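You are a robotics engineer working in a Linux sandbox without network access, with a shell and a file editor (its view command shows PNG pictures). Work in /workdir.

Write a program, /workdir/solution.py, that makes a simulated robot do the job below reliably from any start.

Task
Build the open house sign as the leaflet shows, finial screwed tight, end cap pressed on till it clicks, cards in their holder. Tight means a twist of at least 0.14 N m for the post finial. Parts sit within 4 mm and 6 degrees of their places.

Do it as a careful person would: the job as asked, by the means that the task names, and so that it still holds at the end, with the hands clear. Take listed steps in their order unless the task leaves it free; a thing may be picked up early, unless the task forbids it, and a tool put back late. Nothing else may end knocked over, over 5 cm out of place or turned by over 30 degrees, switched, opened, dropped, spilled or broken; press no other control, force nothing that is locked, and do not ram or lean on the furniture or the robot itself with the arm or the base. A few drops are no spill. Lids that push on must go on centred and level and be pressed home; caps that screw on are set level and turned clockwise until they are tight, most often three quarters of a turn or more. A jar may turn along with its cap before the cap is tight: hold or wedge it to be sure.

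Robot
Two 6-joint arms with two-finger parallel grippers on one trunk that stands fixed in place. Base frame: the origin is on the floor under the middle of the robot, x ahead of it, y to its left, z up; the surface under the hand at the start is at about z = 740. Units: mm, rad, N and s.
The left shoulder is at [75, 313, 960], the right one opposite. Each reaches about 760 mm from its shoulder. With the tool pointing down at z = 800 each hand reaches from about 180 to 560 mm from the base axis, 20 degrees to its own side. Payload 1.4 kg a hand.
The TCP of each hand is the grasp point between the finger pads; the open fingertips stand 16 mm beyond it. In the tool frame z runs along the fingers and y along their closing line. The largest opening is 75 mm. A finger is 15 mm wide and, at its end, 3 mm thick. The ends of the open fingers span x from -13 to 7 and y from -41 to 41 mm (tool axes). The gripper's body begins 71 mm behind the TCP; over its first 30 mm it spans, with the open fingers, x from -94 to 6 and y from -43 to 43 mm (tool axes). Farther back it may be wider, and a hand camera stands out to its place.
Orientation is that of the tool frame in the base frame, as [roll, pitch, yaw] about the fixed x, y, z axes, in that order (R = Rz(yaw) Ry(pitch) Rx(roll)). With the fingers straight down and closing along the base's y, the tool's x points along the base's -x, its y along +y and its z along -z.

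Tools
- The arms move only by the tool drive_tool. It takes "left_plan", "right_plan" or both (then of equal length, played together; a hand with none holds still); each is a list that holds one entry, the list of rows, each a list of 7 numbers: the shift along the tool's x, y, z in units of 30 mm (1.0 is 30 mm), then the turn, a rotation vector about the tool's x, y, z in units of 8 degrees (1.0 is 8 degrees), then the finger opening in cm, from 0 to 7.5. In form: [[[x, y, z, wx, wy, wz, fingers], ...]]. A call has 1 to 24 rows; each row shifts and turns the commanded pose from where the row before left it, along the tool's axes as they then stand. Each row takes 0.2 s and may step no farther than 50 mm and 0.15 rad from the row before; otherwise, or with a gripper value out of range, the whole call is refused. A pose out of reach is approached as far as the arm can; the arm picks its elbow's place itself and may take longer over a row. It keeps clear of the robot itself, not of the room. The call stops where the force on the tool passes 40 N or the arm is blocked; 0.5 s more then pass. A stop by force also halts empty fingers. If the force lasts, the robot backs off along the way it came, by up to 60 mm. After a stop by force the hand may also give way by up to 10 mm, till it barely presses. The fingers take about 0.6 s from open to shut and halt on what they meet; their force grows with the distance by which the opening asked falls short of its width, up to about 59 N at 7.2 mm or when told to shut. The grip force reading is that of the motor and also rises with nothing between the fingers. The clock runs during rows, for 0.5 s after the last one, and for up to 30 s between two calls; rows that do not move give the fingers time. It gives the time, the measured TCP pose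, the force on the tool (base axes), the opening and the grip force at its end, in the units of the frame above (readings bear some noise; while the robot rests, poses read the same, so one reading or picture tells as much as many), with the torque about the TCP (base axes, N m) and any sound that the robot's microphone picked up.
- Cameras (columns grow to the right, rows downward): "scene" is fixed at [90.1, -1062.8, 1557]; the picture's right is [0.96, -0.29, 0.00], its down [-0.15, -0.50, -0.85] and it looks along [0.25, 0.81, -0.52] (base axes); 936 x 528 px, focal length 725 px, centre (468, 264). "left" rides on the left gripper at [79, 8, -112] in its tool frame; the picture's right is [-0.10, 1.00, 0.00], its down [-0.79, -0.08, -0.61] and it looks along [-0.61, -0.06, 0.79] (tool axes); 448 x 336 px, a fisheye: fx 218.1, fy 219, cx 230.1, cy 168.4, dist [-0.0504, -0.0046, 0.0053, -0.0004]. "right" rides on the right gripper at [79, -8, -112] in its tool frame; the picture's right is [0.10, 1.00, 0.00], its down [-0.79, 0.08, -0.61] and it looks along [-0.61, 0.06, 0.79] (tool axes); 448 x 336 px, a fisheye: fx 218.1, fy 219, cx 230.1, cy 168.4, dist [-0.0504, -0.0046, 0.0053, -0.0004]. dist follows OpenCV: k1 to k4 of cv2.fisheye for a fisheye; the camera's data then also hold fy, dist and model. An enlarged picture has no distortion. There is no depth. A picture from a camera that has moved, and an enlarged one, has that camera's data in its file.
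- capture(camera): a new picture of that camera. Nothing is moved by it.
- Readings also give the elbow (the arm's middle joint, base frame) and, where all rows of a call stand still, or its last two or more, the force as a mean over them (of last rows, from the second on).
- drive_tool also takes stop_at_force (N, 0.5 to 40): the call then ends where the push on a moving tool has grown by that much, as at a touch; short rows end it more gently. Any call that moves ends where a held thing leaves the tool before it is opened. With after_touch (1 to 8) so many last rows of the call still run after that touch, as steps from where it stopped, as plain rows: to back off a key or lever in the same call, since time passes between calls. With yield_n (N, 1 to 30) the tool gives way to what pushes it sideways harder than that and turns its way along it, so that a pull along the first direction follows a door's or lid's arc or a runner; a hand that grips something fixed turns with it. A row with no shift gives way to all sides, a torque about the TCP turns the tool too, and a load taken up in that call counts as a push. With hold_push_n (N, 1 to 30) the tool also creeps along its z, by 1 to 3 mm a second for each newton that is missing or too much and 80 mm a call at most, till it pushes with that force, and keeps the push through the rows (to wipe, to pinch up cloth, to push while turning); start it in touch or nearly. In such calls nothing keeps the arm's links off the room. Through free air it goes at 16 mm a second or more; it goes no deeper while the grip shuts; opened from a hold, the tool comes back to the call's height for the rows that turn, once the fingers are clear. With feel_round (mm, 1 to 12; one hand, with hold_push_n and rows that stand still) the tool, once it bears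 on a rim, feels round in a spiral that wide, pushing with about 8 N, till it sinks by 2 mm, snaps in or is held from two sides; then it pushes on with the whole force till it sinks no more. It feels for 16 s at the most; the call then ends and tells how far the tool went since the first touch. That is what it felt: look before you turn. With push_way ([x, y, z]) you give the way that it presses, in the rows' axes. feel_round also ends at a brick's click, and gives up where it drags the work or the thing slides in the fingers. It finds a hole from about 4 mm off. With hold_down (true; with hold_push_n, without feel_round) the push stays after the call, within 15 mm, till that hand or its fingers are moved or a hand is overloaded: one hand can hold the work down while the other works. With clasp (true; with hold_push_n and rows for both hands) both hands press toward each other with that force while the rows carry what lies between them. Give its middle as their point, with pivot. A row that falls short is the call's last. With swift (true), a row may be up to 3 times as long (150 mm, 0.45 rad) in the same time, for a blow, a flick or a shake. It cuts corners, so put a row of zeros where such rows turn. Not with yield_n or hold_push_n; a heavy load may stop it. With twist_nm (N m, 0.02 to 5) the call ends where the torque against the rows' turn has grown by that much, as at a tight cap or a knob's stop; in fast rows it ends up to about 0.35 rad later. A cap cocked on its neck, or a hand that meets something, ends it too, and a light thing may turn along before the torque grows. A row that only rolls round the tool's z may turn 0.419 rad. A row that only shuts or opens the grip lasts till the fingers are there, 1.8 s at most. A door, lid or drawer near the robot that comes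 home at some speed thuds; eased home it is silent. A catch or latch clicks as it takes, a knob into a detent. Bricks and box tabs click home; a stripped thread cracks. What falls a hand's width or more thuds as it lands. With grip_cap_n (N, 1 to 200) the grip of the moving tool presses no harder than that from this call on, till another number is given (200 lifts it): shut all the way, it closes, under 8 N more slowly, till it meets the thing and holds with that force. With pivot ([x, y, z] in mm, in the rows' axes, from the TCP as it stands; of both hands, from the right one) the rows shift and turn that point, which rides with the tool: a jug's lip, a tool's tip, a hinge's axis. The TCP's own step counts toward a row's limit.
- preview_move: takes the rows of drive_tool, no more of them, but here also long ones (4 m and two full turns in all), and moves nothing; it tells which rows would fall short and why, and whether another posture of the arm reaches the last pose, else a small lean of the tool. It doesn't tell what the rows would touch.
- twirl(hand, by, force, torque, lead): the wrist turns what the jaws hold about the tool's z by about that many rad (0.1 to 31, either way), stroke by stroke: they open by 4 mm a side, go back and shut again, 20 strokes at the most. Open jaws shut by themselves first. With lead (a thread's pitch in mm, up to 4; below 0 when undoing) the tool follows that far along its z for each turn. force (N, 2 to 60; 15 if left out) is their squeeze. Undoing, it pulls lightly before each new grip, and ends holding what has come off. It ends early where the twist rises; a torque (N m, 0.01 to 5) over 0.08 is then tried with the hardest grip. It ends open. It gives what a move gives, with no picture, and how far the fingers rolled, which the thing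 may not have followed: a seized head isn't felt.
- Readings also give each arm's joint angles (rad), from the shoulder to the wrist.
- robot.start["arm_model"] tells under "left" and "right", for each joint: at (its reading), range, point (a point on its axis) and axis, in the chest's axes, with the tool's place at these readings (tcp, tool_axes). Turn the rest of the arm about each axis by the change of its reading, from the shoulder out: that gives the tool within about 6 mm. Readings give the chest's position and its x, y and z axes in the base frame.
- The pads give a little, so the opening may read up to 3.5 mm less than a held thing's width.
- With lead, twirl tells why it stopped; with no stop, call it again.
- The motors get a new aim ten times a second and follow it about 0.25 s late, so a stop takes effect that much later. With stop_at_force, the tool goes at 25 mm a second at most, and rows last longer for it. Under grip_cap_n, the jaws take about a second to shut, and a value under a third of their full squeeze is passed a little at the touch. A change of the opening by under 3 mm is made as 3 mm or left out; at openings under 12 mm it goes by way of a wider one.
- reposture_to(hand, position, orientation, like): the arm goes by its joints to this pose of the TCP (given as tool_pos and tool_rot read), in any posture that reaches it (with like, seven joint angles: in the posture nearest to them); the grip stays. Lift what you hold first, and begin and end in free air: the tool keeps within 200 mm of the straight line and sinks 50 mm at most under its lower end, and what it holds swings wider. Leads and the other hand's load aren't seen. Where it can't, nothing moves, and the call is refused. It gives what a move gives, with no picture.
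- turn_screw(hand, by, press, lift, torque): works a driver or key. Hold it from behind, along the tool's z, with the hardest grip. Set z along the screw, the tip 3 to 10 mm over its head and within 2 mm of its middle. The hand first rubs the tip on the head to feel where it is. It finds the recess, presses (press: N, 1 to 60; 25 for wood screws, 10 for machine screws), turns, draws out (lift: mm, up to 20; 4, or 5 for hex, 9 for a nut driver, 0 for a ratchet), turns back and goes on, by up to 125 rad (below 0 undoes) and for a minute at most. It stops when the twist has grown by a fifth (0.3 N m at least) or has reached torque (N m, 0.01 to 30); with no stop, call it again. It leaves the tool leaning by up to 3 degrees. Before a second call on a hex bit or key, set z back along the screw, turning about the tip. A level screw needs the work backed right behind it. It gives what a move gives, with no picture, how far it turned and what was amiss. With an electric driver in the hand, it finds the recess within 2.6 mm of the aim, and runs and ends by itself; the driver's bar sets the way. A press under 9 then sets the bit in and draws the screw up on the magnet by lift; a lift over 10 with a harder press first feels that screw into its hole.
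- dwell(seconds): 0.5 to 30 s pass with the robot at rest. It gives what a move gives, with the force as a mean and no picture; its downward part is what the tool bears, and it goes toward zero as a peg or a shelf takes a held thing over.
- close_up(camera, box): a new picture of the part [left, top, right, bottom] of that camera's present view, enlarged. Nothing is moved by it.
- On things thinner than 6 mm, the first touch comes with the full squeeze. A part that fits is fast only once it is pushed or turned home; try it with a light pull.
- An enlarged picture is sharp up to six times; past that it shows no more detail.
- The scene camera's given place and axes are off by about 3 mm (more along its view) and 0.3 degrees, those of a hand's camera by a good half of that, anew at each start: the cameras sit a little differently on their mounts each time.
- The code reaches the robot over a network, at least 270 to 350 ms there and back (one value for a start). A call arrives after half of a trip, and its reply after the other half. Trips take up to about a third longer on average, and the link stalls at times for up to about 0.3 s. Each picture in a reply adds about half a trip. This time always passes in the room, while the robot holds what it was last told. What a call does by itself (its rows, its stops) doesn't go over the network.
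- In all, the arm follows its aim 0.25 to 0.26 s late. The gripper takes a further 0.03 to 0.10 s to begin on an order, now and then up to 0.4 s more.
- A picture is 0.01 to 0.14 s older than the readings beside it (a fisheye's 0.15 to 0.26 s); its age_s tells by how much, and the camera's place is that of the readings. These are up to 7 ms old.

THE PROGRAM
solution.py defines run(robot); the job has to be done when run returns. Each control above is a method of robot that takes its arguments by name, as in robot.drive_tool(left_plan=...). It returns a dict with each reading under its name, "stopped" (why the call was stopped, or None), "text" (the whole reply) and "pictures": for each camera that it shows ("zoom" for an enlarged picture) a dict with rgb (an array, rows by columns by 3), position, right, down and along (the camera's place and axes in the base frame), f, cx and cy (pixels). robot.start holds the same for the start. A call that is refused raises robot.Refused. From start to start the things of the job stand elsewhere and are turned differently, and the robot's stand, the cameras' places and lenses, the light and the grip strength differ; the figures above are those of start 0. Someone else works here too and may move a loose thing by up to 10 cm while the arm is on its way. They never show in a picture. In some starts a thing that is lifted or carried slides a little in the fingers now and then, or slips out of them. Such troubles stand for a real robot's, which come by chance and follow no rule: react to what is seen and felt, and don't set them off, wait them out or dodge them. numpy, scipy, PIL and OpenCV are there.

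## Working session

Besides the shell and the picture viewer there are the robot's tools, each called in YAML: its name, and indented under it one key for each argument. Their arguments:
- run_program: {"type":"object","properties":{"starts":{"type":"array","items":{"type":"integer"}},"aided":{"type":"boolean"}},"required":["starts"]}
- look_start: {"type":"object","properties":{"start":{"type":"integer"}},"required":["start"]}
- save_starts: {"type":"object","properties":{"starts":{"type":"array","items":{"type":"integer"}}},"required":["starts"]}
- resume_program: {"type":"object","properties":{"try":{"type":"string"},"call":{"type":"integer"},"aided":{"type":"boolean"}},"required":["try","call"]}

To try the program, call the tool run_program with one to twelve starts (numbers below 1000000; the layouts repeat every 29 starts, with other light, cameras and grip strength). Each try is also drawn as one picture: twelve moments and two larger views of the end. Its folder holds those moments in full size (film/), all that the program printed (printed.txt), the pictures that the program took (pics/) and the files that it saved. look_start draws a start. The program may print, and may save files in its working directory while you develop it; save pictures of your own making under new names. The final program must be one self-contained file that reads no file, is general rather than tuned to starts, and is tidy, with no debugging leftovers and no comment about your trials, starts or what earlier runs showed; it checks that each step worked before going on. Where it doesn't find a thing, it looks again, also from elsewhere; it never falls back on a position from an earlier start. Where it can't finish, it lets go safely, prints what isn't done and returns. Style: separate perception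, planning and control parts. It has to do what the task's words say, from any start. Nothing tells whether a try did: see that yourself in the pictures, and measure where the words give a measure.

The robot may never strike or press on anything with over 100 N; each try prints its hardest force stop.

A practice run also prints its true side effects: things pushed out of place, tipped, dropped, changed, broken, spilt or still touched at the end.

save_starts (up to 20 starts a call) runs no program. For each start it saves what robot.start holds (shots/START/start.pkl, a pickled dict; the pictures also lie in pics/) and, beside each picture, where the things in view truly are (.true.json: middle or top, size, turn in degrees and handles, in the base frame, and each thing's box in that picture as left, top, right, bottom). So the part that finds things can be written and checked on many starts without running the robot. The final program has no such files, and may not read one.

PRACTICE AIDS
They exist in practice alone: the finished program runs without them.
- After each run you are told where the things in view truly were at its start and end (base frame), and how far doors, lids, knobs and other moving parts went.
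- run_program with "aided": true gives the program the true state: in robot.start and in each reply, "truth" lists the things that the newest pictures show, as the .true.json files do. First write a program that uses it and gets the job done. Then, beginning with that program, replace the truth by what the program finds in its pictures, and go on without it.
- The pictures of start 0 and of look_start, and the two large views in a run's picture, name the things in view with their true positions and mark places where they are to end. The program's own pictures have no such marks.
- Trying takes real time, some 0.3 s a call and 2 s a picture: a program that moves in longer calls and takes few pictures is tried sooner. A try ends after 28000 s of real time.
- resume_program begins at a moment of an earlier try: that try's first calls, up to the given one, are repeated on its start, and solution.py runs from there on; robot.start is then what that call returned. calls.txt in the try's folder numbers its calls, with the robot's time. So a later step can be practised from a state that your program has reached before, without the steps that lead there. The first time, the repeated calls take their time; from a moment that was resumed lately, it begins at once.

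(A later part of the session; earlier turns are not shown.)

```bash
cd /workdir && cat src/20_kin.py src/30_view.py src/35_belief.py
```

```text
# ======================================================================================
# Models: the robot
# ======================================================================================

SIDES = ("left", "right")
OTHER = dict(zip(SIDES, SIDES[::-1]))
WIDEST = 75.0
FINGERTIP = 16.0


def boxes(*ends):
    shape = Shape()
    for low, high in ends:
        shape.solid(corners(low, high), ANY)
    return shape


def make_finger(side):
    """A finger of the shut gripper, in the tool's frame."""
    def cut(z, x_low, x_high, y_low, y_high):
        return [(x, side * y, z) for x in (x_low, x_high) for y in (y_low, y_high)]

    cuts = [cut(FINGERTIP, -5, 6, 0, 3), cut(-8, -28, 6.5, 0, 6.5), cut(-44, -70, 7, 0, 20), cut(-55, -96, 7, 0, 25),
            cut(-74, -96, 8, 0, 26)]
    finger = Shape()
    for near, far in zip(cuts, cuts[1:]):
        finger.solid(np.array(near + far, float), BLACK)
    return finger


FINGERS = {side: make_finger(side) for side in (-1, 1)}
PALM = boxes(((-94, -48, -92), (11, 48, -68)), ((-74, -30, -200), (-14, 30, -90)))
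CAMERA_BOOM = boxes(((-14, -12, -135), (80, 12, -118)), ((76, -21, -138), (104, 21, -106)))
LIMBS = {
    1: boxes(((-42, -45, -60), (42, 45, 305))),
    2: boxes(((-40, -45, -40), (60, 45, 90)), ((40, -35, 28), (278, 35, 92))),
    3: boxes(((-32, -42, -32), (45, 42, 70)), ((36, -42, -25), (112, 42, 100))),
}
STAND = (boxes(((-140, -490, 835), (130, 490, 900)), ((-110, -55, 0), (60, 55, 1500)), ((-110, -90, 1500), (220, 90, 1900))),
         pose())


def axis_turns(axis, angles):
    i, j = (axis + 1) % 3, (axis + 2) % 3
    out = np.zeros(np.shape(angles) + (3, 3))
    out[..., axis, axis] = 1
    out[..., i, i] = out[..., j, j] = np.cos(angles)
    out[..., j, i] = np.sin(angles)
    out[..., i, j] = -out[..., j, i]
    return out


def hand_bodies(tool, gap, boom=True):
    fingers = [(finger, tool @ pose(side * gap / 2 * Y)) for side, finger in FINGERS.items()]
    return fingers + [(PALM, tool)] + [(CAMERA_BOOM, tool)] * boom


class Kinematics:
    """One arm. Its six angles are zero with the upper arm upright and the tool pointing ahead.

    flaws says how the arm differs from its drawing: the offsets of the six joints, the twist of
    its foot, and how far joints 2 to 5 sag for each N m. With no flaws it is the arm as read.
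    """

    AXES = (2, 1, 1, 1, 2, 0)
    LINKS = np.array([[0, 0, 0], [20, 0, 0], [0, 0, 264], [245, 0, 60], [74, 0, 0], [0, 0, 0]], float)
    TOOL = pose((166.3, 0, -44), rot(Y * np.pi / 2))
    WEIGHTS = ((1, 14.4, (0, 0, 132)), (2, 9.6, (122, 0, 54)), (3, 4.6, (58, 0, 54)), (4, 3.9, (0, 0, 0)),
               (5, 5.4, (75, 0, 0)))
    READ_ZERO = np.array([0, 0, np.pi / 2, 0, np.pi / 2, 0])
    READ_INDEX = [0, 1, 3, 4, 5, 6]
    LEAST_FOLD = 0.2

    def __init__(self, side, start):
        model = start["arm_model"][side]
        mirror = -1 if side == "left" else 1
        self.origin = np.array(start["chest position"]) + np.array(model["point"][0]) * (1, 1, 0)
        self.signs = np.array([mirror, 1, 1, 1, -mirror, mirror])
        ends = self.angles(np.transpose(model["range"]))
        self.low, self.high = ends.min(0), ends.max(0)
        self.straight = -np.arctan2(self.LINKS[3, 0], self.LINKS[3, 2])
        self.low[2] = self.straight + self.LEAST_FOLD
        self.flaws = np.zeros(16)

    def angles(self, readings):
        return (np.array(readings)[..., self.READ_INDEX] - self.READ_ZERO) * self.signs

    def foot(self):
        return pose(self.origin) @ screw(self.flaws[6:12])

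    def chain(self, angles):
        frame, out = self.foot(), []
        for j, axis in enumerate(self.AXES):
            frame = frame @ pose(self.LINKS[j], axis_turns(axis, angles[..., j]))
            out.append(frame)
        return out + [frame @ self.TOOL]

    def loads(self, q):
        """The torques (N m) that the arm's weight puts on its joints."""
        frames, torques = self.chain(q), np.zeros(q.shape)
        for link, weight, at in self.WEIGHTS:
            centre = (frames[link] @ pose(at))[..., :3, 3]
            for j in range(1, min(link, 4) + 1):
                lever, axis = centre - frames[j][..., :3, 3], frames[j][..., :3, self.AXES[j]]
                torques[..., j] += weight / 1000 * (lever[..., 0] * axis[..., 1] - lever[..., 1] * axis[..., 0])
        return torques

    def play(self, q):
        """How far the joints truly are from their readings."""
        return self.flaws[:6] + self.loads(q) * np.r_[0, self.flaws[12:], 0] if self.flaws.any() else 0.0

    def frames(self, q):
        """The frames of the six links and of the tool."""
        q = np.asarray(q, float)
        return self.chain(q + self.play(q))

    def tool(self, q):
        return self.frames(q)[-1]

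    def bodies(self, q, gap, boom=True):
        frames = self.frames(q)
        return [(shape, frames[link]) for link, shape in LIMBS.items()] + hand_bodies(frames[-1], gap, boom)

    def jacobian(self, q, point=None):
        """The tool's twist (shift of a point or the TCP, then turn) for a unit turn of each joint."""
        frames = self.frames(q)
        point = frames[-1][:3, 3] if point is None else point
        axes = np.array([f[:3, a] for f, a in zip(frames, self.AXES)])
        return np.vstack([np.cross(axes, [point - f[:3, 3] for f in frames[:6]]).T, axes.T])

    def solve(self, tool):
        """Joint angles for tool poses, and the room left to the nearest limit (below 0: out of reach)."""
        wrist = inv(self.foot()) @ tool @ inv(self.TOOL)
        at = wrist[..., :3, 3]
        yaw = np.arctan2(at[..., 1], at[..., 0])
        axes = axis_turns(2, -yaw) @ wrist[..., :3, :3]
        pitch = np.arctan2(-axes[..., 2, 0], axes[..., 0, 0])
        bend = np.arcsin(np.clip(axes[..., 1, 0], -1, 1))
        roll = np.arctan2(-axes[..., 1, 2], axes[..., 1, 1])
        out = np.hypot(at[..., 0], at[..., 1]) - self.LINKS[1, 0] - self.LINKS[4, 0] * np.cos(pitch)
        up = at[..., 2] + self.LINKS[4, 0] * np.sin(pitch)
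        upper, fore = self.LINKS[2, 2], norm(self.LINKS[3])
        cosine = (out ** 2 + up ** 2 - upper ** 2 - fore ** 2) / (2 * upper * fore)
        fold = np.arccos(np.clip(cosine, -1, 1))
        shoulder = np.arctan2(out, up) - np.arctan2(fore * np.sin(fold), upper + fore * np.cos(fold))
        elbow = fold + self.straight
        angles = np.stack([yaw, shoulder, elbow, wrap(pitch - shoulder - elbow), bend, roll], -1)
        q = angles - self.play(angles - self.play(angles))
        room = np.minimum(q - self.low, self.high - q).min(-1)
        return q, np.minimum(room, np.where(cosine < 1, np.inf, 1 - self.LEAST_FOLD - cosine))


# ======================================================================================
# Perception: pictures and colours
# ======================================================================================

# For each paint: its log red/green and log blue/green beyond those of the table (mean and
# covariance), and the range of its brightness as a multiple of the table's.
PALETTE = np.array([np.concatenate(row) for _, row in sorted({
    GREEN: ((0.0, 0.0), (0.03, 0.035, 0.0), (0.25, 1.5)),
    WHITE: ((0.115, 0.10), (0.035, 0.045, 0.2), (0.48, 3.0)),
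    BROWN: ((0.35, -0.07), (0.08, 0.08, -0.5), (0.15, 0.85)),
    TAN: ((0.30, -0.26), (0.06, 0.1, -0.6), (0.36, 1.6)),
    BRASS: ((0.3, -0.55), (0.1, 0.22, -0.3), (0.12, 2.4)),
    TEAL: ((-0.25, 0.15), (0.17, 0.08, -0.6), (0.25, 1.0)),
    RED: ((0.95, -0.15), (0.24, 0.16, -0.3), (0.3, 1.3)),
    BLACK: ((0.11, 0.1), (0.055, 0.075, 0.2), (0.1, 0.55)),
    LABEL: ((0.25, -0.31), (0.05, 0.09, -0.3), (0.55, 1.8)),
    ANY: ((0.0, 0.0), (99, 99, 0.0), (1e-3, 1e3)),
}.items())], np.float32)


def tone(rgb):
    """Log red/green, log blue/green and log brightness."""
    logs = np.log(rgb + np.float32(4))
    return np.stack([logs[..., 0] - logs[..., 1], logs[..., 2] - logs[..., 1], np.log(rgb.mean(-1) + 4)], -1)


def camera_pose(data):
    axes = np.array([data["right"], data["down"], data["along"]]).T
    return pose(data["position"], Rotation.from_matrix(axes).as_matrix())


class Picture:
    """A picture with its lens; points are given in the camera's frame."""

    def __init__(self, data, table_tone=None):
        self.rgb = np.asarray(data["rgb"], np.float32)
        self.size = np.array(self.rgb.shape[1::-1])
        self.focal = np.array([data["f"], data.get("fy", data["f"])])
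        self.centre = np.array([data["cx"], data["cy"]]) - 0.5
        self.bulge = np.r_[data["dist"][::-1], 1] if data.get("model") == "fisheye" else None
        self.table_tone = self.find_table_tone(table_tone)

    def find_table_tone(self, expected):
        """The tone of the green table top, against which the other colours are judged."""
        tones = tone(cv2.resize(self.rgb, None, fx=0.2, fy=0.2, interpolation=cv2.INTER_AREA)).reshape(-1, 3)
        tones = tones[tones[:, 2] > min(np.log(45), np.median(tones[:, 2]) - 0.01)]
        if expected is None:
            greenness = -1.5 * tones[:, 0] - 0.5 * tones[:, 1] - np.abs(tones[:, 0] - tones[:, 1]) / 4
            expected = np.median(tones[greenness >= np.percentile(greenness, 92)], 0)
        green = norm(tones[:, :2] - expected[:2]) < 0.06
        if green.mean() < 0.04:
            return np.r_[expected[:2], np.log(105)]
        return np.r_[np.median(tones[green, :2], 0), np.percentile(tones[green, 2], 65)]

    def likeness(self, rgb, paints):
        """From 0 to 1: how well colours agree with paints."""
        mean_a, mean_b, wide_a, wide_b, tie, darkest, brightest = np.moveaxis(PALETTE[paints], -1, 0)
        tones = tone(rgb) - self.table_tone.astype(np.float32)
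        grain = 1.2 / (rgb.mean(-1) + 4)
        a, b = (tones[..., 0] - mean_a) / np.hypot(wide_a, grain), (tones[..., 1] - mean_b) / np.hypot(wide_b, grain)
        shade = np.maximum(np.maximum(np.log(darkest) - tones[..., 2], tones[..., 2] - np.log(brightest)), 0)
        misfit = (a * a + b * b - 2 * tie * a * b) / (1 - tie * tie) + (shade / 0.12) ** 2
        return 1 / (1 + (misfit / 9) ** 2)

    def project(self, points):
        if self.bulge is None:
            flat = points[..., :2] / np.maximum(points[..., 2:], 1e-3)
        else:
            angle = np.arctan2(norm(points[..., :2]), points[..., 2])
            flat = unit(points[..., :2]) * (angle * np.polyval(self.bulge, np.minimum(angle, 1.6) ** 2))[..., None]
        return flat * self.focal + self.centre

    def rays(self, pixels):
        flat = (pixels - self.centre) / self.focal
        if self.bulge is None:
            return unit(np.concatenate([flat, np.ones_like(flat[..., :1])], -1))
        angles = np.linspace(0, 1.6, 200)
        angle = np.interp(norm(flat), angles * np.polyval(self.bulge, angles ** 2), angles)[..., None]
        return np.concatenate([unit(flat) * np.sin(angle), np.cos(angle)], -1)

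    def shows(self, pixels, margin=4):
        inside = ((pixels > margin) & (pixels < self.size - 1 - margin)).all(-1)
        return inside if self.bulge is None else inside & (norm((pixels - self.centre) / self.focal) < 0.98)

    def colours(self, pixels):
        """The colours at an array (rows by columns by 2) of pixels."""
        return cv2.remap(self.rgb, pixels.astype(np.float32), None, cv2.INTER_LINEAR, borderMode=cv2.BORDER_REPLICATE)


def cast(things, rays):
    """Distance and paint of the first hit along rays; things are (shape, pose in the camera's frame)."""
    far, paint = np.full(len(rays), np.inf), np.full(len(rays), ANY)
    for shape, frame in things:
        reach, colour = shape.cast(inv(frame)[:3, 3], rays @ frame[:3, :3])
        paint, far = np.where(reach < far, colour, paint), np.minimum(far, reach)
    return far, paint


# ======================================================================================
# Perception: fitting a shape's edges to pictures
# ======================================================================================

class Probes:
    """The visible edge points of a shape, each with the picture's best edges across it.

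    gain: how far each point moves across its edge (pixels) for a twist of the shape.
    offsets, merits: where the candidate edges lie and how well they suit (0 to 1).
    worth: how surely an edge is to be seen there.
    """

    CANDIDATES = 4

    def __init__(self, picture, shape, frame, others, covariance, most):
        sharp, points, tangents, blur, numbers = shape.outline(inv(frame)[:3, 3])
        seen = apply(frame, points)
        pixels = picture.project(seen)
        along = picture.project(apply(frame, points + shape.STEP * tangents)) - pixels
        length = norm(along) * (picture.shows(pixels) & (seen[:, 2] > 20))
        spacing = max(3.0, length.sum() / most)
        pick = np.flatnonzero(np.diff(np.floor(np.cumsum(length) / spacing), prepend=0) > 0)
        self.count = len(pick)
        if not self.count:
            return
        sharp = apply(frame, sharp[pick])
        across = unit(along[pick]) @ np.array([[0, 1], [-1, 0]])
        slopes = np.stack([dot(picture.project(seen[pick] + 0.1 * axis) - pixels[pick], across) / 0.1
                           for axis in np.eye(3)], -1)
        aside = unit(slopes) * np.maximum(0.9, 2 / np.maximum(norm(slopes), 0.1))[:, None]
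        far, paint = cast([(shape, frame), *others], unit(np.vstack([sharp, sharp - aside, sharp + aside])))
        far, paint = far.reshape(3, -1), paint.reshape(3, -1)
        free = (far[0] > norm(sharp) - 0.6) & (far[1:].min(0) > norm(sharp) - 25)
        pick, slopes, paints = pick[free], slopes[free], paint[1:, free]
        self.count = len(pick)
        if not self.count:
            return
        self.pixels, own, plain = pixels[pick], slopes @ frame[:3, :3], paints[0] != paints[1]
        self.gain = np.hstack([own, np.cross(points[pick], own)])
        self.worth = np.where(plain, 1.0, 0.45)
        self.noise = np.hypot(np.where(plain, 0.4, 0.55), norm(slopes) * np.hypot(blur[pick], 0.08))
        _, edge, counts = np.unique(numbers[pick], return_inverse=True, return_counts=True)
        self.weights = 1 / (self.noise ** 2 * (1 + counts[edge] / 4))  # one edge's points share much of their error
        doubt = np.sqrt(np.maximum(dot(self.gain @ covariance, self.gain), 0))
        self.search(picture, across[free], paints, int(np.clip(3 * np.percentile(doubt, 90) + 4, 6, 90)))

    def search(self, picture, across, paints, reach):
        steps = np.arange(-reach - 4, reach + 5)
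        line = self.pixels[:, None] + steps[:, None] * across[:, None]
        along = across[:, None] @ np.array([[0, -1.3], [1.3, 0]])
        before, middle, after = (picture.colours(line + k * along) for k in (-1, 0, 1))
        profile = (before + middle + after) / 3
        slope = norm(ndimage.gaussian_filter1d(profile, 0.9, axis=1, order=1))
        sideways = norm(ndimage.uniform_filter1d(after - before, 3, axis=1)) / 2.6
        contrast = slope / (profile.mean(-1) + 40)
        merit = contrast ** 2 / (contrast ** 2 + 0.02 ** 2) / (1 + (sideways / (0.45 * slope + 0.3)) ** 4)
        smooth = ndimage.uniform_filter1d(profile, 2, axis=1)
        left, top, right = slope[:, 3:-5], slope[:, 4:-4], slope[:, 5:-3]
        merit = merit[:, 4:-4] * ((top > left) & (top >= right)) * picture.shows(line[:, 4:-4], 2)
        merit *= top / (ndimage.maximum_filter1d(top, 7, axis=1) + 1e-6)
        for colours, paint in ((smooth[:, 2:-6], paints[0]), (smooth[:, 7:-1], paints[1])):
            merit *= 0.15 + 0.85 * picture.likeness(colours, paint[:, None])
        peaks = steps[4:-4] + np.clip(0.5 * (right - left) / np.maximum(2 * top - left - right, 1e-6), -0.5, 0.5)
        best = np.argsort(-merit * (1 - 0.3 * np.abs(steps[4:-4]) / reach), axis=1)[:, :self.CANDIDATES]
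        self.offsets, self.merits = np.take_along_axis(peaks, best, 1), np.take_along_axis(merit, best, 1)


class Match:
    """The probes of several shapes and pictures, all moved by one vector of errors."""

    def __init__(self, probes, twists):
        """twists: for each set of probes, the matrix that turns the errors into its shape's twist."""
        self.gain = np.vstack([each.gain @ twist for each, twist in zip(probes, twists)])
        self.offsets, self.merits, self.noise, self.weights, self.worth = (
            np.concatenate([getattr(each, field) for each in probes]).astype(np.float32)
            for field in ("offsets", "merits", "noise", "weights", "worth"))

    def pull(self, moves, slack=0.0):
        """For moves of the points (pixels): the support that each finds, and the way to that edge."""
        moves, sharpness = moves.astype(np.float32), -0.5 / (np.float32(slack) ** 2 + (2 * self.noise) ** 2)
        support, gaps = np.zeros_like(moves), np.zeros_like(moves)
        for offsets, merits in zip(self.offsets.T, self.merits.T):
            here = merits * np.exp(np.maximum(sharpness * (offsets - moves) ** 2, -30))
            support, gaps = np.maximum(here, support), np.where(here > support, offsets - moves, gaps)
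        return support, gaps

    def best_errors(self, covariance, present, searching):
        """The best supported errors under a Gaussian belief; the probes were laid at the present ones.

        A search climbs from many drawn guesses, else it climbs from the present errors alone.
        """
        values, vectors = np.linalg.eigh(covariance)
        root = vectors * np.sqrt(np.maximum(values, 0))
        values, vectors = np.linalg.eigh(root.T @ (self.gain.T @ self.gain) @ root / len(self.gain))
        root = root @ vectors[:, values >= min(0.02 ** 2, values[-1])]
        gain, start, size = self.gain @ root, -self.gain @ present, root.shape[1]
        worth = self.worth * min(1.0, 120 / self.worth.sum())

        def fittest(guesses, slack, count):
            scores = self.pull(start + guesses @ gain.T, slack)[0] @ worth - 0.5 * dot(guesses, guesses)
            return guesses[np.argsort(-scores)[:count]]

        guesses, slack, doubt = np.linalg.lstsq(gain, -start, rcond=None)[0][None], 1.0, np.sqrt(abs(values.sum()))
        if searching and doubt > 1:
            drawn = np.random.default_rng(0).normal(size=(int(min(60 * doubt, 1200)), size))
            drawn *= np.linspace(0.5, 1.5, len(drawn))[:, None] * (values[-size:] > 0.3)
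            slack = min(doubt / 4, 10.0) + 0.5
            guesses = np.vstack([guesses, fittest(drawn, slack, 20)])
        for slack in [*np.geomspace(slack, 0.5, 9 if searching else 3), 0, 0]:
            support, gaps = self.pull(start + guesses @ gain.T, slack)
            weighted = gain.T * (support * self.weights / (1 + (slack / 4 / self.noise) ** 2))[:, None]
            guesses = guesses + np.linalg.solve(weighted @ gain + np.eye(size),
                                                weighted @ gaps[..., None] - guesses[..., None])[..., 0]
        return root @ fittest(guesses, 0, 1)[0]


# ======================================================================================
# Perception: what is known of where things are
# ======================================================================================

class Belief:
    """A tree of frames with one covariance of all their errors, each a twist in the frame's own axes."""

    def __init__(self):
        self.local, self.parent, self.slots = {}, {}, {}
        self.covariance = np.zeros((0, 0))

    def enter(self, name, covariance):
        """Gives a name errors that are independent of all others."""
        if name not in self.slots:
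            self.slots[name] = slice(len(self.covariance), len(self.covariance) + len(covariance))
            self.covariance = np.pad(self.covariance, (0, len(covariance)))
        slot = self.slots[name]
        self.covariance[slot, :] = self.covariance[:, slot] = 0
        self.loosen(name, covariance)

    def loosen(self, name, covariance):
        self.covariance[self.slots[name], self.slots[name]] += covariance

    def put(self, name, frame, covariance, parent=None):
        self.local[name], self.parent[name] = frame, parent
        self.enter(name, covariance)

    def forget(self, name):
        self.local.pop(name, None)
        self.parent.pop(name, None)

    def locate(self, name):
        """A frame's pose in the room, and its twist for each error."""
        if name is None:
            return pose(), np.zeros((6, len(self.covariance)))
        above, twist = self.locate(self.parent[name])
        twist = adjoint(inv(self.local[name])) @ twist
        twist[:, self.slots[name]] += np.eye(6)
        return above @ self.local[name], twist

    def __getitem__(self, name):
        return self.locate(name)[0]

    def relative(self, name, to):
        (frame, twist), (origin, origin_twist) = self.locate(name), self.locate(to)
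        return inv(origin) @ frame, twist - adjoint(inv(frame) @ origin) @ origin_twist

    def hang(self, name, parent):
        """From now on the frame moves with another parent."""
        frame, twist = self.relative(name, parent)
        change = np.eye(len(self.covariance))
        change[self.slots[name]] = twist
        self.local[name], self.parent[name], self.covariance = frame, parent, change @ self.covariance @ change.T

    def reframe(self, name, like):
        """Describes a symmetric part by that one of its equal poses which is most like a given pose."""
        wanted = inv(self[name]) @ like
        turn = max(PARTS[name].turns, key=lambda each: (each * wanted).sum())
        change = np.eye(len(self.covariance))
        change[self.slots[name], self.slots[name]] = adjoint(inv(turn))
        self.local[name], self.covariance = self.local[name] @ turn, change @ self.covariance @ change.T

    def poses(self):
        return {name: self[name] for name in self.local if name in PARTS}

    def corrected(self, errors=None):
        """A copy with errors put right."""
        out = copy.deepcopy(self)
        if errors is not None:
            out.correct(errors)
        return out

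    def correct(self, errors):
        for name in self.local:
            self.local[name] = self.local[name] @ screw(errors[self.slots[name]])

    def adopt(self, other):
        self.__dict__.update(other.__dict__)


class RobotBelief(Belief):
    """A belief that also holds the hands, whose poses follow from the joints, and the cameras."""

    FLAWS = np.r_[np.array([0, 0.4, 0, 0, 0, 0]) * DEG, 0, 0, -1.6, np.array([0, -1, 0, 0.04, 0.04, 0.45, 0.95]) * DEG]
    FLAW_DOUBTS = np.r_[np.array([0.8, 0.8, 0.6, 2.2, 2, 5]) * DEG, 7, 6, 2.5,
                        np.array([0.2, 0.5, 0.1, 0.03, 0.03, 0.25, 0.4]) * DEG]
    HAND_DOUBT = spread(0.8, 0.18)

    def __init__(self, start):
        super().__init__()
        self.arms = {side: Kinematics(side, start) for side in SIDES}
        self.q, self.gap, self.wrists, self.flex = {}, {}, {}, dict.fromkeys(SIDES, 0.0)
        self.put("scene camera", camera_pose(start["pictures"]["scene"]), spread((3, 3, 6), 0.3))
        for side, arm in self.arms.items():
            self.q[side] = arm.angles(start[f"{side}_joint angles"])
            mount = inv(arm.tool(self.q[side])) @ camera_pose(start["pictures"][side])
            arm.flaws = self.FLAWS.copy()
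            self.enter(f"{side} arm", np.diag(self.FLAW_DOUBTS ** 2))
            self.put(side, pose(), self.HAND_DOUBT, f"{side} arm")
            self.put(f"{side} camera", mount, spread(1.5, 0.2), side)
        self.read(start)

    def read(self, reply):
        """Takes in new readings. What the arm's model leaves unexplained changes as the arm moves."""
        for side, arm in self.arms.items():
            q, slot = arm.angles(reply[f"{side}_joint angles"]), self.slots[side]
            moved = np.abs(q - self.q[side]).max()
            if moved > 0:
                kept = 0.85 * np.exp(-moved / 0.3)
                self.covariance[slot, :] *= kept
                self.covariance[:, slot] *= kept
                self.loosen(side, (1 - kept ** 2) * self.HAND_DOUBT)
                self.local[side] = screw(kept * unscrew(self.local[side]))
            self.q[side], self.gap[side] = q, reply[f"{side}_finger_gap"]
        self.follow_joints()

    def follow_joints(self):
        for side, arm in self.arms.items():
            tool = arm.tool(self.q[side] + self.flex[side])
            joints = np.kron(np.eye(2), tool[:3, :3].T) @ arm.jacobian(self.q[side])
            sags = (joints * arm.loads(self.q[side]))[:, 1:5]
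            self.wrists[f"{side} arm"] = tool, np.hstack([joints, adjoint(inv(tool) @ arm.foot()), sags])

    def locate(self, name):
        if name not in self.wrists:
            return super().locate(name)
        twist = np.zeros((6, len(self.covariance)))
        tool, twist[:, self.slots[name]] = self.wrists[name]
        return tool, twist

    def correct(self, errors):
        super().correct(errors)
        for side, arm in self.arms.items():
            arm.flaws = arm.flaws + errors[self.slots[f"{side} arm"]]
        self.follow_joints()

    def bodies(self, side, boom=True):
        return self.arms[side].bodies(self.q[side], self.gap[side], boom)

    def load(self, side):
        """The part in a hand and its pose there."""
        return next(((name, self.local[name]) for name in PARTS if self.parent.get(name) == side), None)


@dataclass
class View:
    """A picture, the name of its camera's frame, and the robot's bodies as placed in that frame."""

    picture: Picture
    camera: str
    robot: list

    def things(self, belief, poses, *left_out):
        back = inv(belief[self.camera])
        return self.robot + [(shape, back @ frame) for shape, frame in surroundings(poses, *left_out)]


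@dataclass
class Sighting:
    """A belief fitted to pictures: how many edge points were to be seen, and the share that was found."""

    belief: Belief
    expected: float = 0.0
    found: float = 0.0


def surroundings(poses, *left_out):
    return [TABLE, STAND] + [(PARTS[name].shape, frame) for name, frame in poses.items() if name not in left_out]


def fit(belief, views, names, most=160):
    """Fits the edges of parts to pictures, correcting all that their places there depend on."""
    errors = np.zeros(len(belief.covariance))
    for attempt in range(3):
        now, probes, twists = belief.corrected(errors), [], []
        poses = now.poses()
        for view, name in itertools.product(views, names):
            frame, twist = now.relative(name, view.camera)
            doubt = twist @ belief.covariance @ twist.T / (30 if attempt else 1)
            each = Probes(view.picture, PARTS[name].shape, frame, view.things(now, poses, name), doubt, most)
            if each.count:
                probes, twists = probes + [each], twists + [twist]
        if not probes:
            return Sighting(belief)
        match = Match(probes, twists)
        step = match.best_errors(belief.covariance, errors, searching=not attempt) - errors
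        errors += step
        if np.abs(match.gain @ step).max() < 2:
            break
    support, after = match.pull(match.gain @ step)[0], belief.corrected(errors)
    information = (match.gain.T * support * match.weights) @ match.gain
    covariance = np.linalg.solve(np.eye(len(errors)) + belief.covariance @ information, belief.covariance)
    after.covariance = (covariance + covariance.T) / 2
    return Sighting(after, match.worth.sum(), support @ match.worth / match.worth.sum())
```

```bash
cd /workdir && cat src/38_eyes.py src/50_space.py src/52_path.py
```

```text
# ======================================================================================
# Perception: taking pictures and following parts in them
# ======================================================================================

class Eyes:
    WELL_SEEN, SEEN = 0.55, 0.36  # shares of a part's edge points that are found

    def __init__(self, robot, belief):
        self.robot, self.belief = robot, belief
        self.lenses = {camera: Picture(robot.start["pictures"][camera]) for camera in (*SIDES, "scene")}
        self.tones = {camera: [lens.table_tone] for camera, lens in self.lenses.items()}

    def view_of(self, camera, picture):
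        back = inv(self.belief[f"{camera} camera"])
        robot = [(shape, back @ frame) for side in SIDES for shape, frame in self.belief.bodies(side, side != camera)]
        return View(picture, f"{camera} camera", robot)

    def overview(self, camera):
        """A whole picture that shows much of the table, from which the camera's colour cast is learnt."""
        picture = Picture(self.robot.capture(camera=camera)["pictures"][camera])
        self.tones[camera].append(picture.table_tone)
        return self.view_of(camera, picture)

    def whole(self, camera):
        data = self.robot.capture(camera=camera)["pictures"][camera]
        return self.view_of(camera, Picture(data, np.median(self.tones[camera], 0)))

    def close(self, camera, centre, radius):
        """A list with an enlarged view of a ball in the room; it is empty if the camera looks elsewhere."""
        lens, seen = self.lenses[camera], apply(inv(self.belief[f"{camera} camera"]), centre)
        if seen[2] < 20 or not lens.shows(lens.project(seen)):
            return []
        widest = (lens.size if lens.bulge is None else lens.size[[1, 1]]) / 2 - 0.01
        half = widest * np.clip(radius / norm(seen) * lens.focal[1] / widest[1], 1 / 6, 0.7)
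        middle = np.clip(lens.project(seen), half + 0.005, lens.size - half - 0.005)
        data = self.robot.close_up(camera=camera, box=np.r_[middle - half, middle + half].tolist())["pictures"]["zoom"]
        return [self.view_of(camera, Picture(data, np.median(self.tones[camera], 0)))]

    def in_sight(self, camera, spots, *left_out):
        """The share of spots that nothing hides from a camera."""
        view = self.view_of(camera, self.lenses[camera])
        seen = apply(inv(self.belief[view.camera]), spots)
        free = cast(view.things(self.belief, self.belief.poses(), *left_out), unit(seen))[0] > norm(seen)
        return np.mean(free & view.picture.shows(view.picture.project(seen)) & (seen[:, 2] > 0))

    def follow(self, views, names, doubts, least=SEEN):
        """Fits parts to views, allowing the first of them ever more of a move. False if they aren't where they were."""
        best = Sighting(self.belief, found=-1)
        for doubt in doubts:
            trial = self.belief.corrected()
            trial.loosen(names[0], doubt)
            sighting = fit(trial, views, names)
            if sighting.found > best.found + 0.05:
                best = sighting
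            if best.found > self.WELL_SEEN or best.expected < 15:
                break
        trace_fit(self.belief, best, views, names)
        if best.expected < 15 or best.found < least:
            return False
        self.belief.adopt(best.belief)
        return True


def on_table(frame, mm, degrees, tilt=0.0):
    """The doubt of a pose that may slide and turn on the table."""
    return in_own_axes(frame, spread((mm, mm, tilt / 3), np.array([tilt, tilt, degrees])))


# ======================================================================================
# Planning: free space
# ======================================================================================

AMPLE = 25.0  # clearances are not measured beyond this


def make_hand_skin():
    """Points on the hand, how each moves with the opening, and the room that each needs."""
    def from_tip(points):
        return norm(points - FINGERTIP * Z)

    skins = [(shape.skin(lambda p: 3 + 0.17 * from_tip(p)), side)
             for side, shape in [*FINGERS.items(), (0, PALM), (0, CAMERA_BOOM)]]
    points = np.vstack([skin for skin, _ in skins])
    return points, np.vstack([np.tile(side * Y / 2, (len(skin), 1)) for skin, side in skins]), 0.04 * from_tip(points)


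HAND_SKIN, HAND_SLIDE, HAND_MARGIN = make_hand_skin()
LIMB_SKINS = {link: shape.skin(lambda p: 55) for link, shape in LIMBS.items()}
LIMB_SKINS[1] = LIMB_SKINS[1][LIMB_SKINS[1][:, 2] > 150]


@functools.cache
def part_skin(name):
    return PARTS[name].shape.skin(lambda p: 12)


class Space:
    """Things to keep clear of, as (shape, pose). Clearances are given for whole stacks of poses."""

    def __init__(self, things):
        self.things = [(shape, inv(frame).astype(np.float32)) for shape, frame in things]

    def clearance(self, frames, skin, margins=0.0):
        least, margins = np.full(len(frames), AMPLE), np.broadcast_to(margins, len(skin))
        middle = (skin.min(0) + skin.max(0)) / 2
        radius = (norm(skin - middle) + margins).max()
        frames, skin = frames.astype(np.float32), skin.astype(np.float32)
        for shape, back in self.things:
            local = back @ frames
            outside = np.abs(apply(local, [middle])[:, 0] - shape.middle) - (shape.high - shape.middle)
            near = np.flatnonzero((norm(np.maximum(outside, 0)) < radius + least) & (least > -AMPLE))
            if len(near):
                points = local[near, :3, :3] @ skin.T + local[near, :3, 3:]
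                outside = np.maximum(points - shape.high[:, None], shape.low[:, None] - points).max(1)
                which, point = np.nonzero(outside - margins < least[near, None])
                if len(which):
                    np.minimum.at(least, near[which], shape.distance(points[which, :, point]) - margins[point])
        return least

    def of_hand(self, tools, gap):
        return self.clearance(tools, HAND_SKIN + gap * HAND_SLIDE, HAND_MARGIN)

    def of_limbs(self, frames):
        return np.min([self.clearance(frames[link], skin, 8.0) for link, skin in LIMB_SKINS.items()], 0)

    def of_arm(self, arm, q, gap, load=None):
        """The clearance of a whole arm, also from itself; a load is (part, pose in the tool's frame)."""
        frames = arm.frames(q)
        found, outermost = [self.of_limbs(frames), self.of_hand(frames[-1], gap)], HAND_SKIN[HAND_SKIN[:, 0] > 60]
        if load:
            carried = apply(load[1], part_skin(load[0]))
            found, outermost = found + [self.clearance(frames[-1], carried)], np.vstack([outermost, carried])
        found += [Space([(LIMBS[k], pose())]).clearance(inv(frames[k]) @ frames[-1], outermost) for k in (1, 2)]
        return np.min(found, 0)


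# ======================================================================================
# Planning: paths and viewpoints
# ======================================================================================

MIRRORS = {"left": np.ones(6), "right": np.array([-1, 1, 1, 1, -1, -1])}
PARKED = {side: mirror * (0.35, -0.35, -0.1, 1.35, 0, 0) for side, mirror in MIRRORS.items()}
LOOKOUTS = {side: mirror * [(-0.15, 0.6, -0.35, 1.5, 0.55, 1.65), (-1.0, 0.55, -0.4, 1.2, 0.55, 1.9),
                            (-0.7, -0.05, 0.2, 1.35, 0.2, -0.6)] for side, mirror in MIRRORS.items()}
JOINT_LEVERS = np.array([450, 450, 380, 250, 190, 110])  # about how far the hand goes for a radian of each joint
CLUTTER = Space([(TABLE[0], pose(70 * Z))])              # loose things may have been moved anywhere below this


def joint_line(start, end, step):
    return np.linspace(start, end, int(norm((end - start) * JOINT_LEVERS) / step) + 2)


def find_path(arm, space, gap, load, start, goal):
    """Joint waypoints that keep well clear of everything, except close to both ends; None if there are none."""
    def clearances(q):
        return np.stack([each.of_arm(arm, q, gap, load) for each in (space, CLUTTER)], 1)

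    ends = np.array([start, goal])
    end_clearances, end_places = clearances(ends) - (1.0, 6.0), arm.tool(ends)[:, :3, 3]

    def free(q):
        away = norm(arm.tool(q)[:, None, :3, 3] - end_places)
        needed = np.minimum((end_clearances + away[..., None] * (0.1, 0.2)).min(1), (14, 0))
        return (clearances(q) >= needed).all(1)

    if free(joint_line(start, goal, 8)).all():
        return [goal]
    random = np.random.default_rng(0)
    for count in (120, 400):
        shares = np.clip(random.uniform(-0.4, 1.4, (count, 1)), 0, 1)
        scales = random.choice((0.08, 0.2, 0.5), (count, 1))
        nodes = start + shares * (goal - start) + scales * random.normal((0, -0.9, -0.4, 0, 0, 0), 0.7, (count, 6))
        nodes = np.clip(nodes, arm.low + 0.05, arm.high - 0.05)
        nodes = np.vstack([ends, nodes[free(nodes)]])
        lengths, sound = norm((nodes[:, None] - nodes) * JOINT_LEVERS) + 20, set()
        for _ in range(count):
            before = dijkstra(lengths, indices=1, return_predecessors=True)[1]
            if before[0] < 0:
                break
            chain = [0]
            while chain[-1] != 1:
                chain.append(before[chain[-1]])
            for a, b in zip(chain, chain[1:]):
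                if (a, b) not in sound and not all(free(joint_line(nodes[a], nodes[b], step)).all() for step in (50, 8)):
                    lengths[[a, b], :] *= 1.1
                    lengths[:, [a, b]] *= 1.1
                    lengths[a, b] = lengths[b, a] = np.inf
                    break
                sound.add((a, b))
            else:
                return list(nodes[chain[1:]])
    return None


def gazes(mount, eyes, targets, rolls):
    """Tool poses that put a hand's camera at eyes and show targets in the half of its picture free of fingers."""
    ahead = unit(np.asarray(targets, float) - eyes)
    sideways = unit(np.cross(ahead, -X - Z))
    axes = np.stack([np.cross(sideways, ahead), sideways, ahead], -1) @ axis_turns(2, rolls) @ rot(Y * 14 * DEG)
    return pose(eyes, axes) @ pose(-mount[:3, 3])


def viewpoints(belief, side, spots, hiding, keep_off, liking, reach=(170, 330)):
    """Joint angles, best first, from which a hand's camera sees spots.

    hiding may hide the spots, keep_off must not be touched, liking rates unit directions toward the camera.
    """
    arm, random, centre = belief.arms[side], np.random.default_rng(1), spots.mean(0)
    ways = unit(random.normal(size=(6000, 3)))
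    distances = reach[0] + (reach[1] - reach[0]) * random.exponential(0.6, len(ways))
    eyes = centre + ways * distances[:, None]
    q, room = arm.solve(gazes(belief.local[f"{side} camera"], eyes, centre, random.uniform(-2.2, 2.2, len(ways))))
    q, ways, distances, eyes = (values[room > 0.08] for values in (q, ways, distances, eyes))
    seen = np.mean([cast([(shape, shifted(frame, -spot)) for shape, frame in hiding], unit(eyes - spot))[0] > distances
                    for spot in spots], 0)
    merit = 4 * seen + liking(ways) - distances / 220 - norm((q - belief.q[side]) * JOINT_LEVERS) / 2500
    q = q[np.argsort(-merit)[:300]]
    return q[(Space(keep_off).of_arm(arm, q, WIDEST) >= AMPLE - 3) & (CLUTTER.of_arm(arm, q, WIDEST) > 0)]
```

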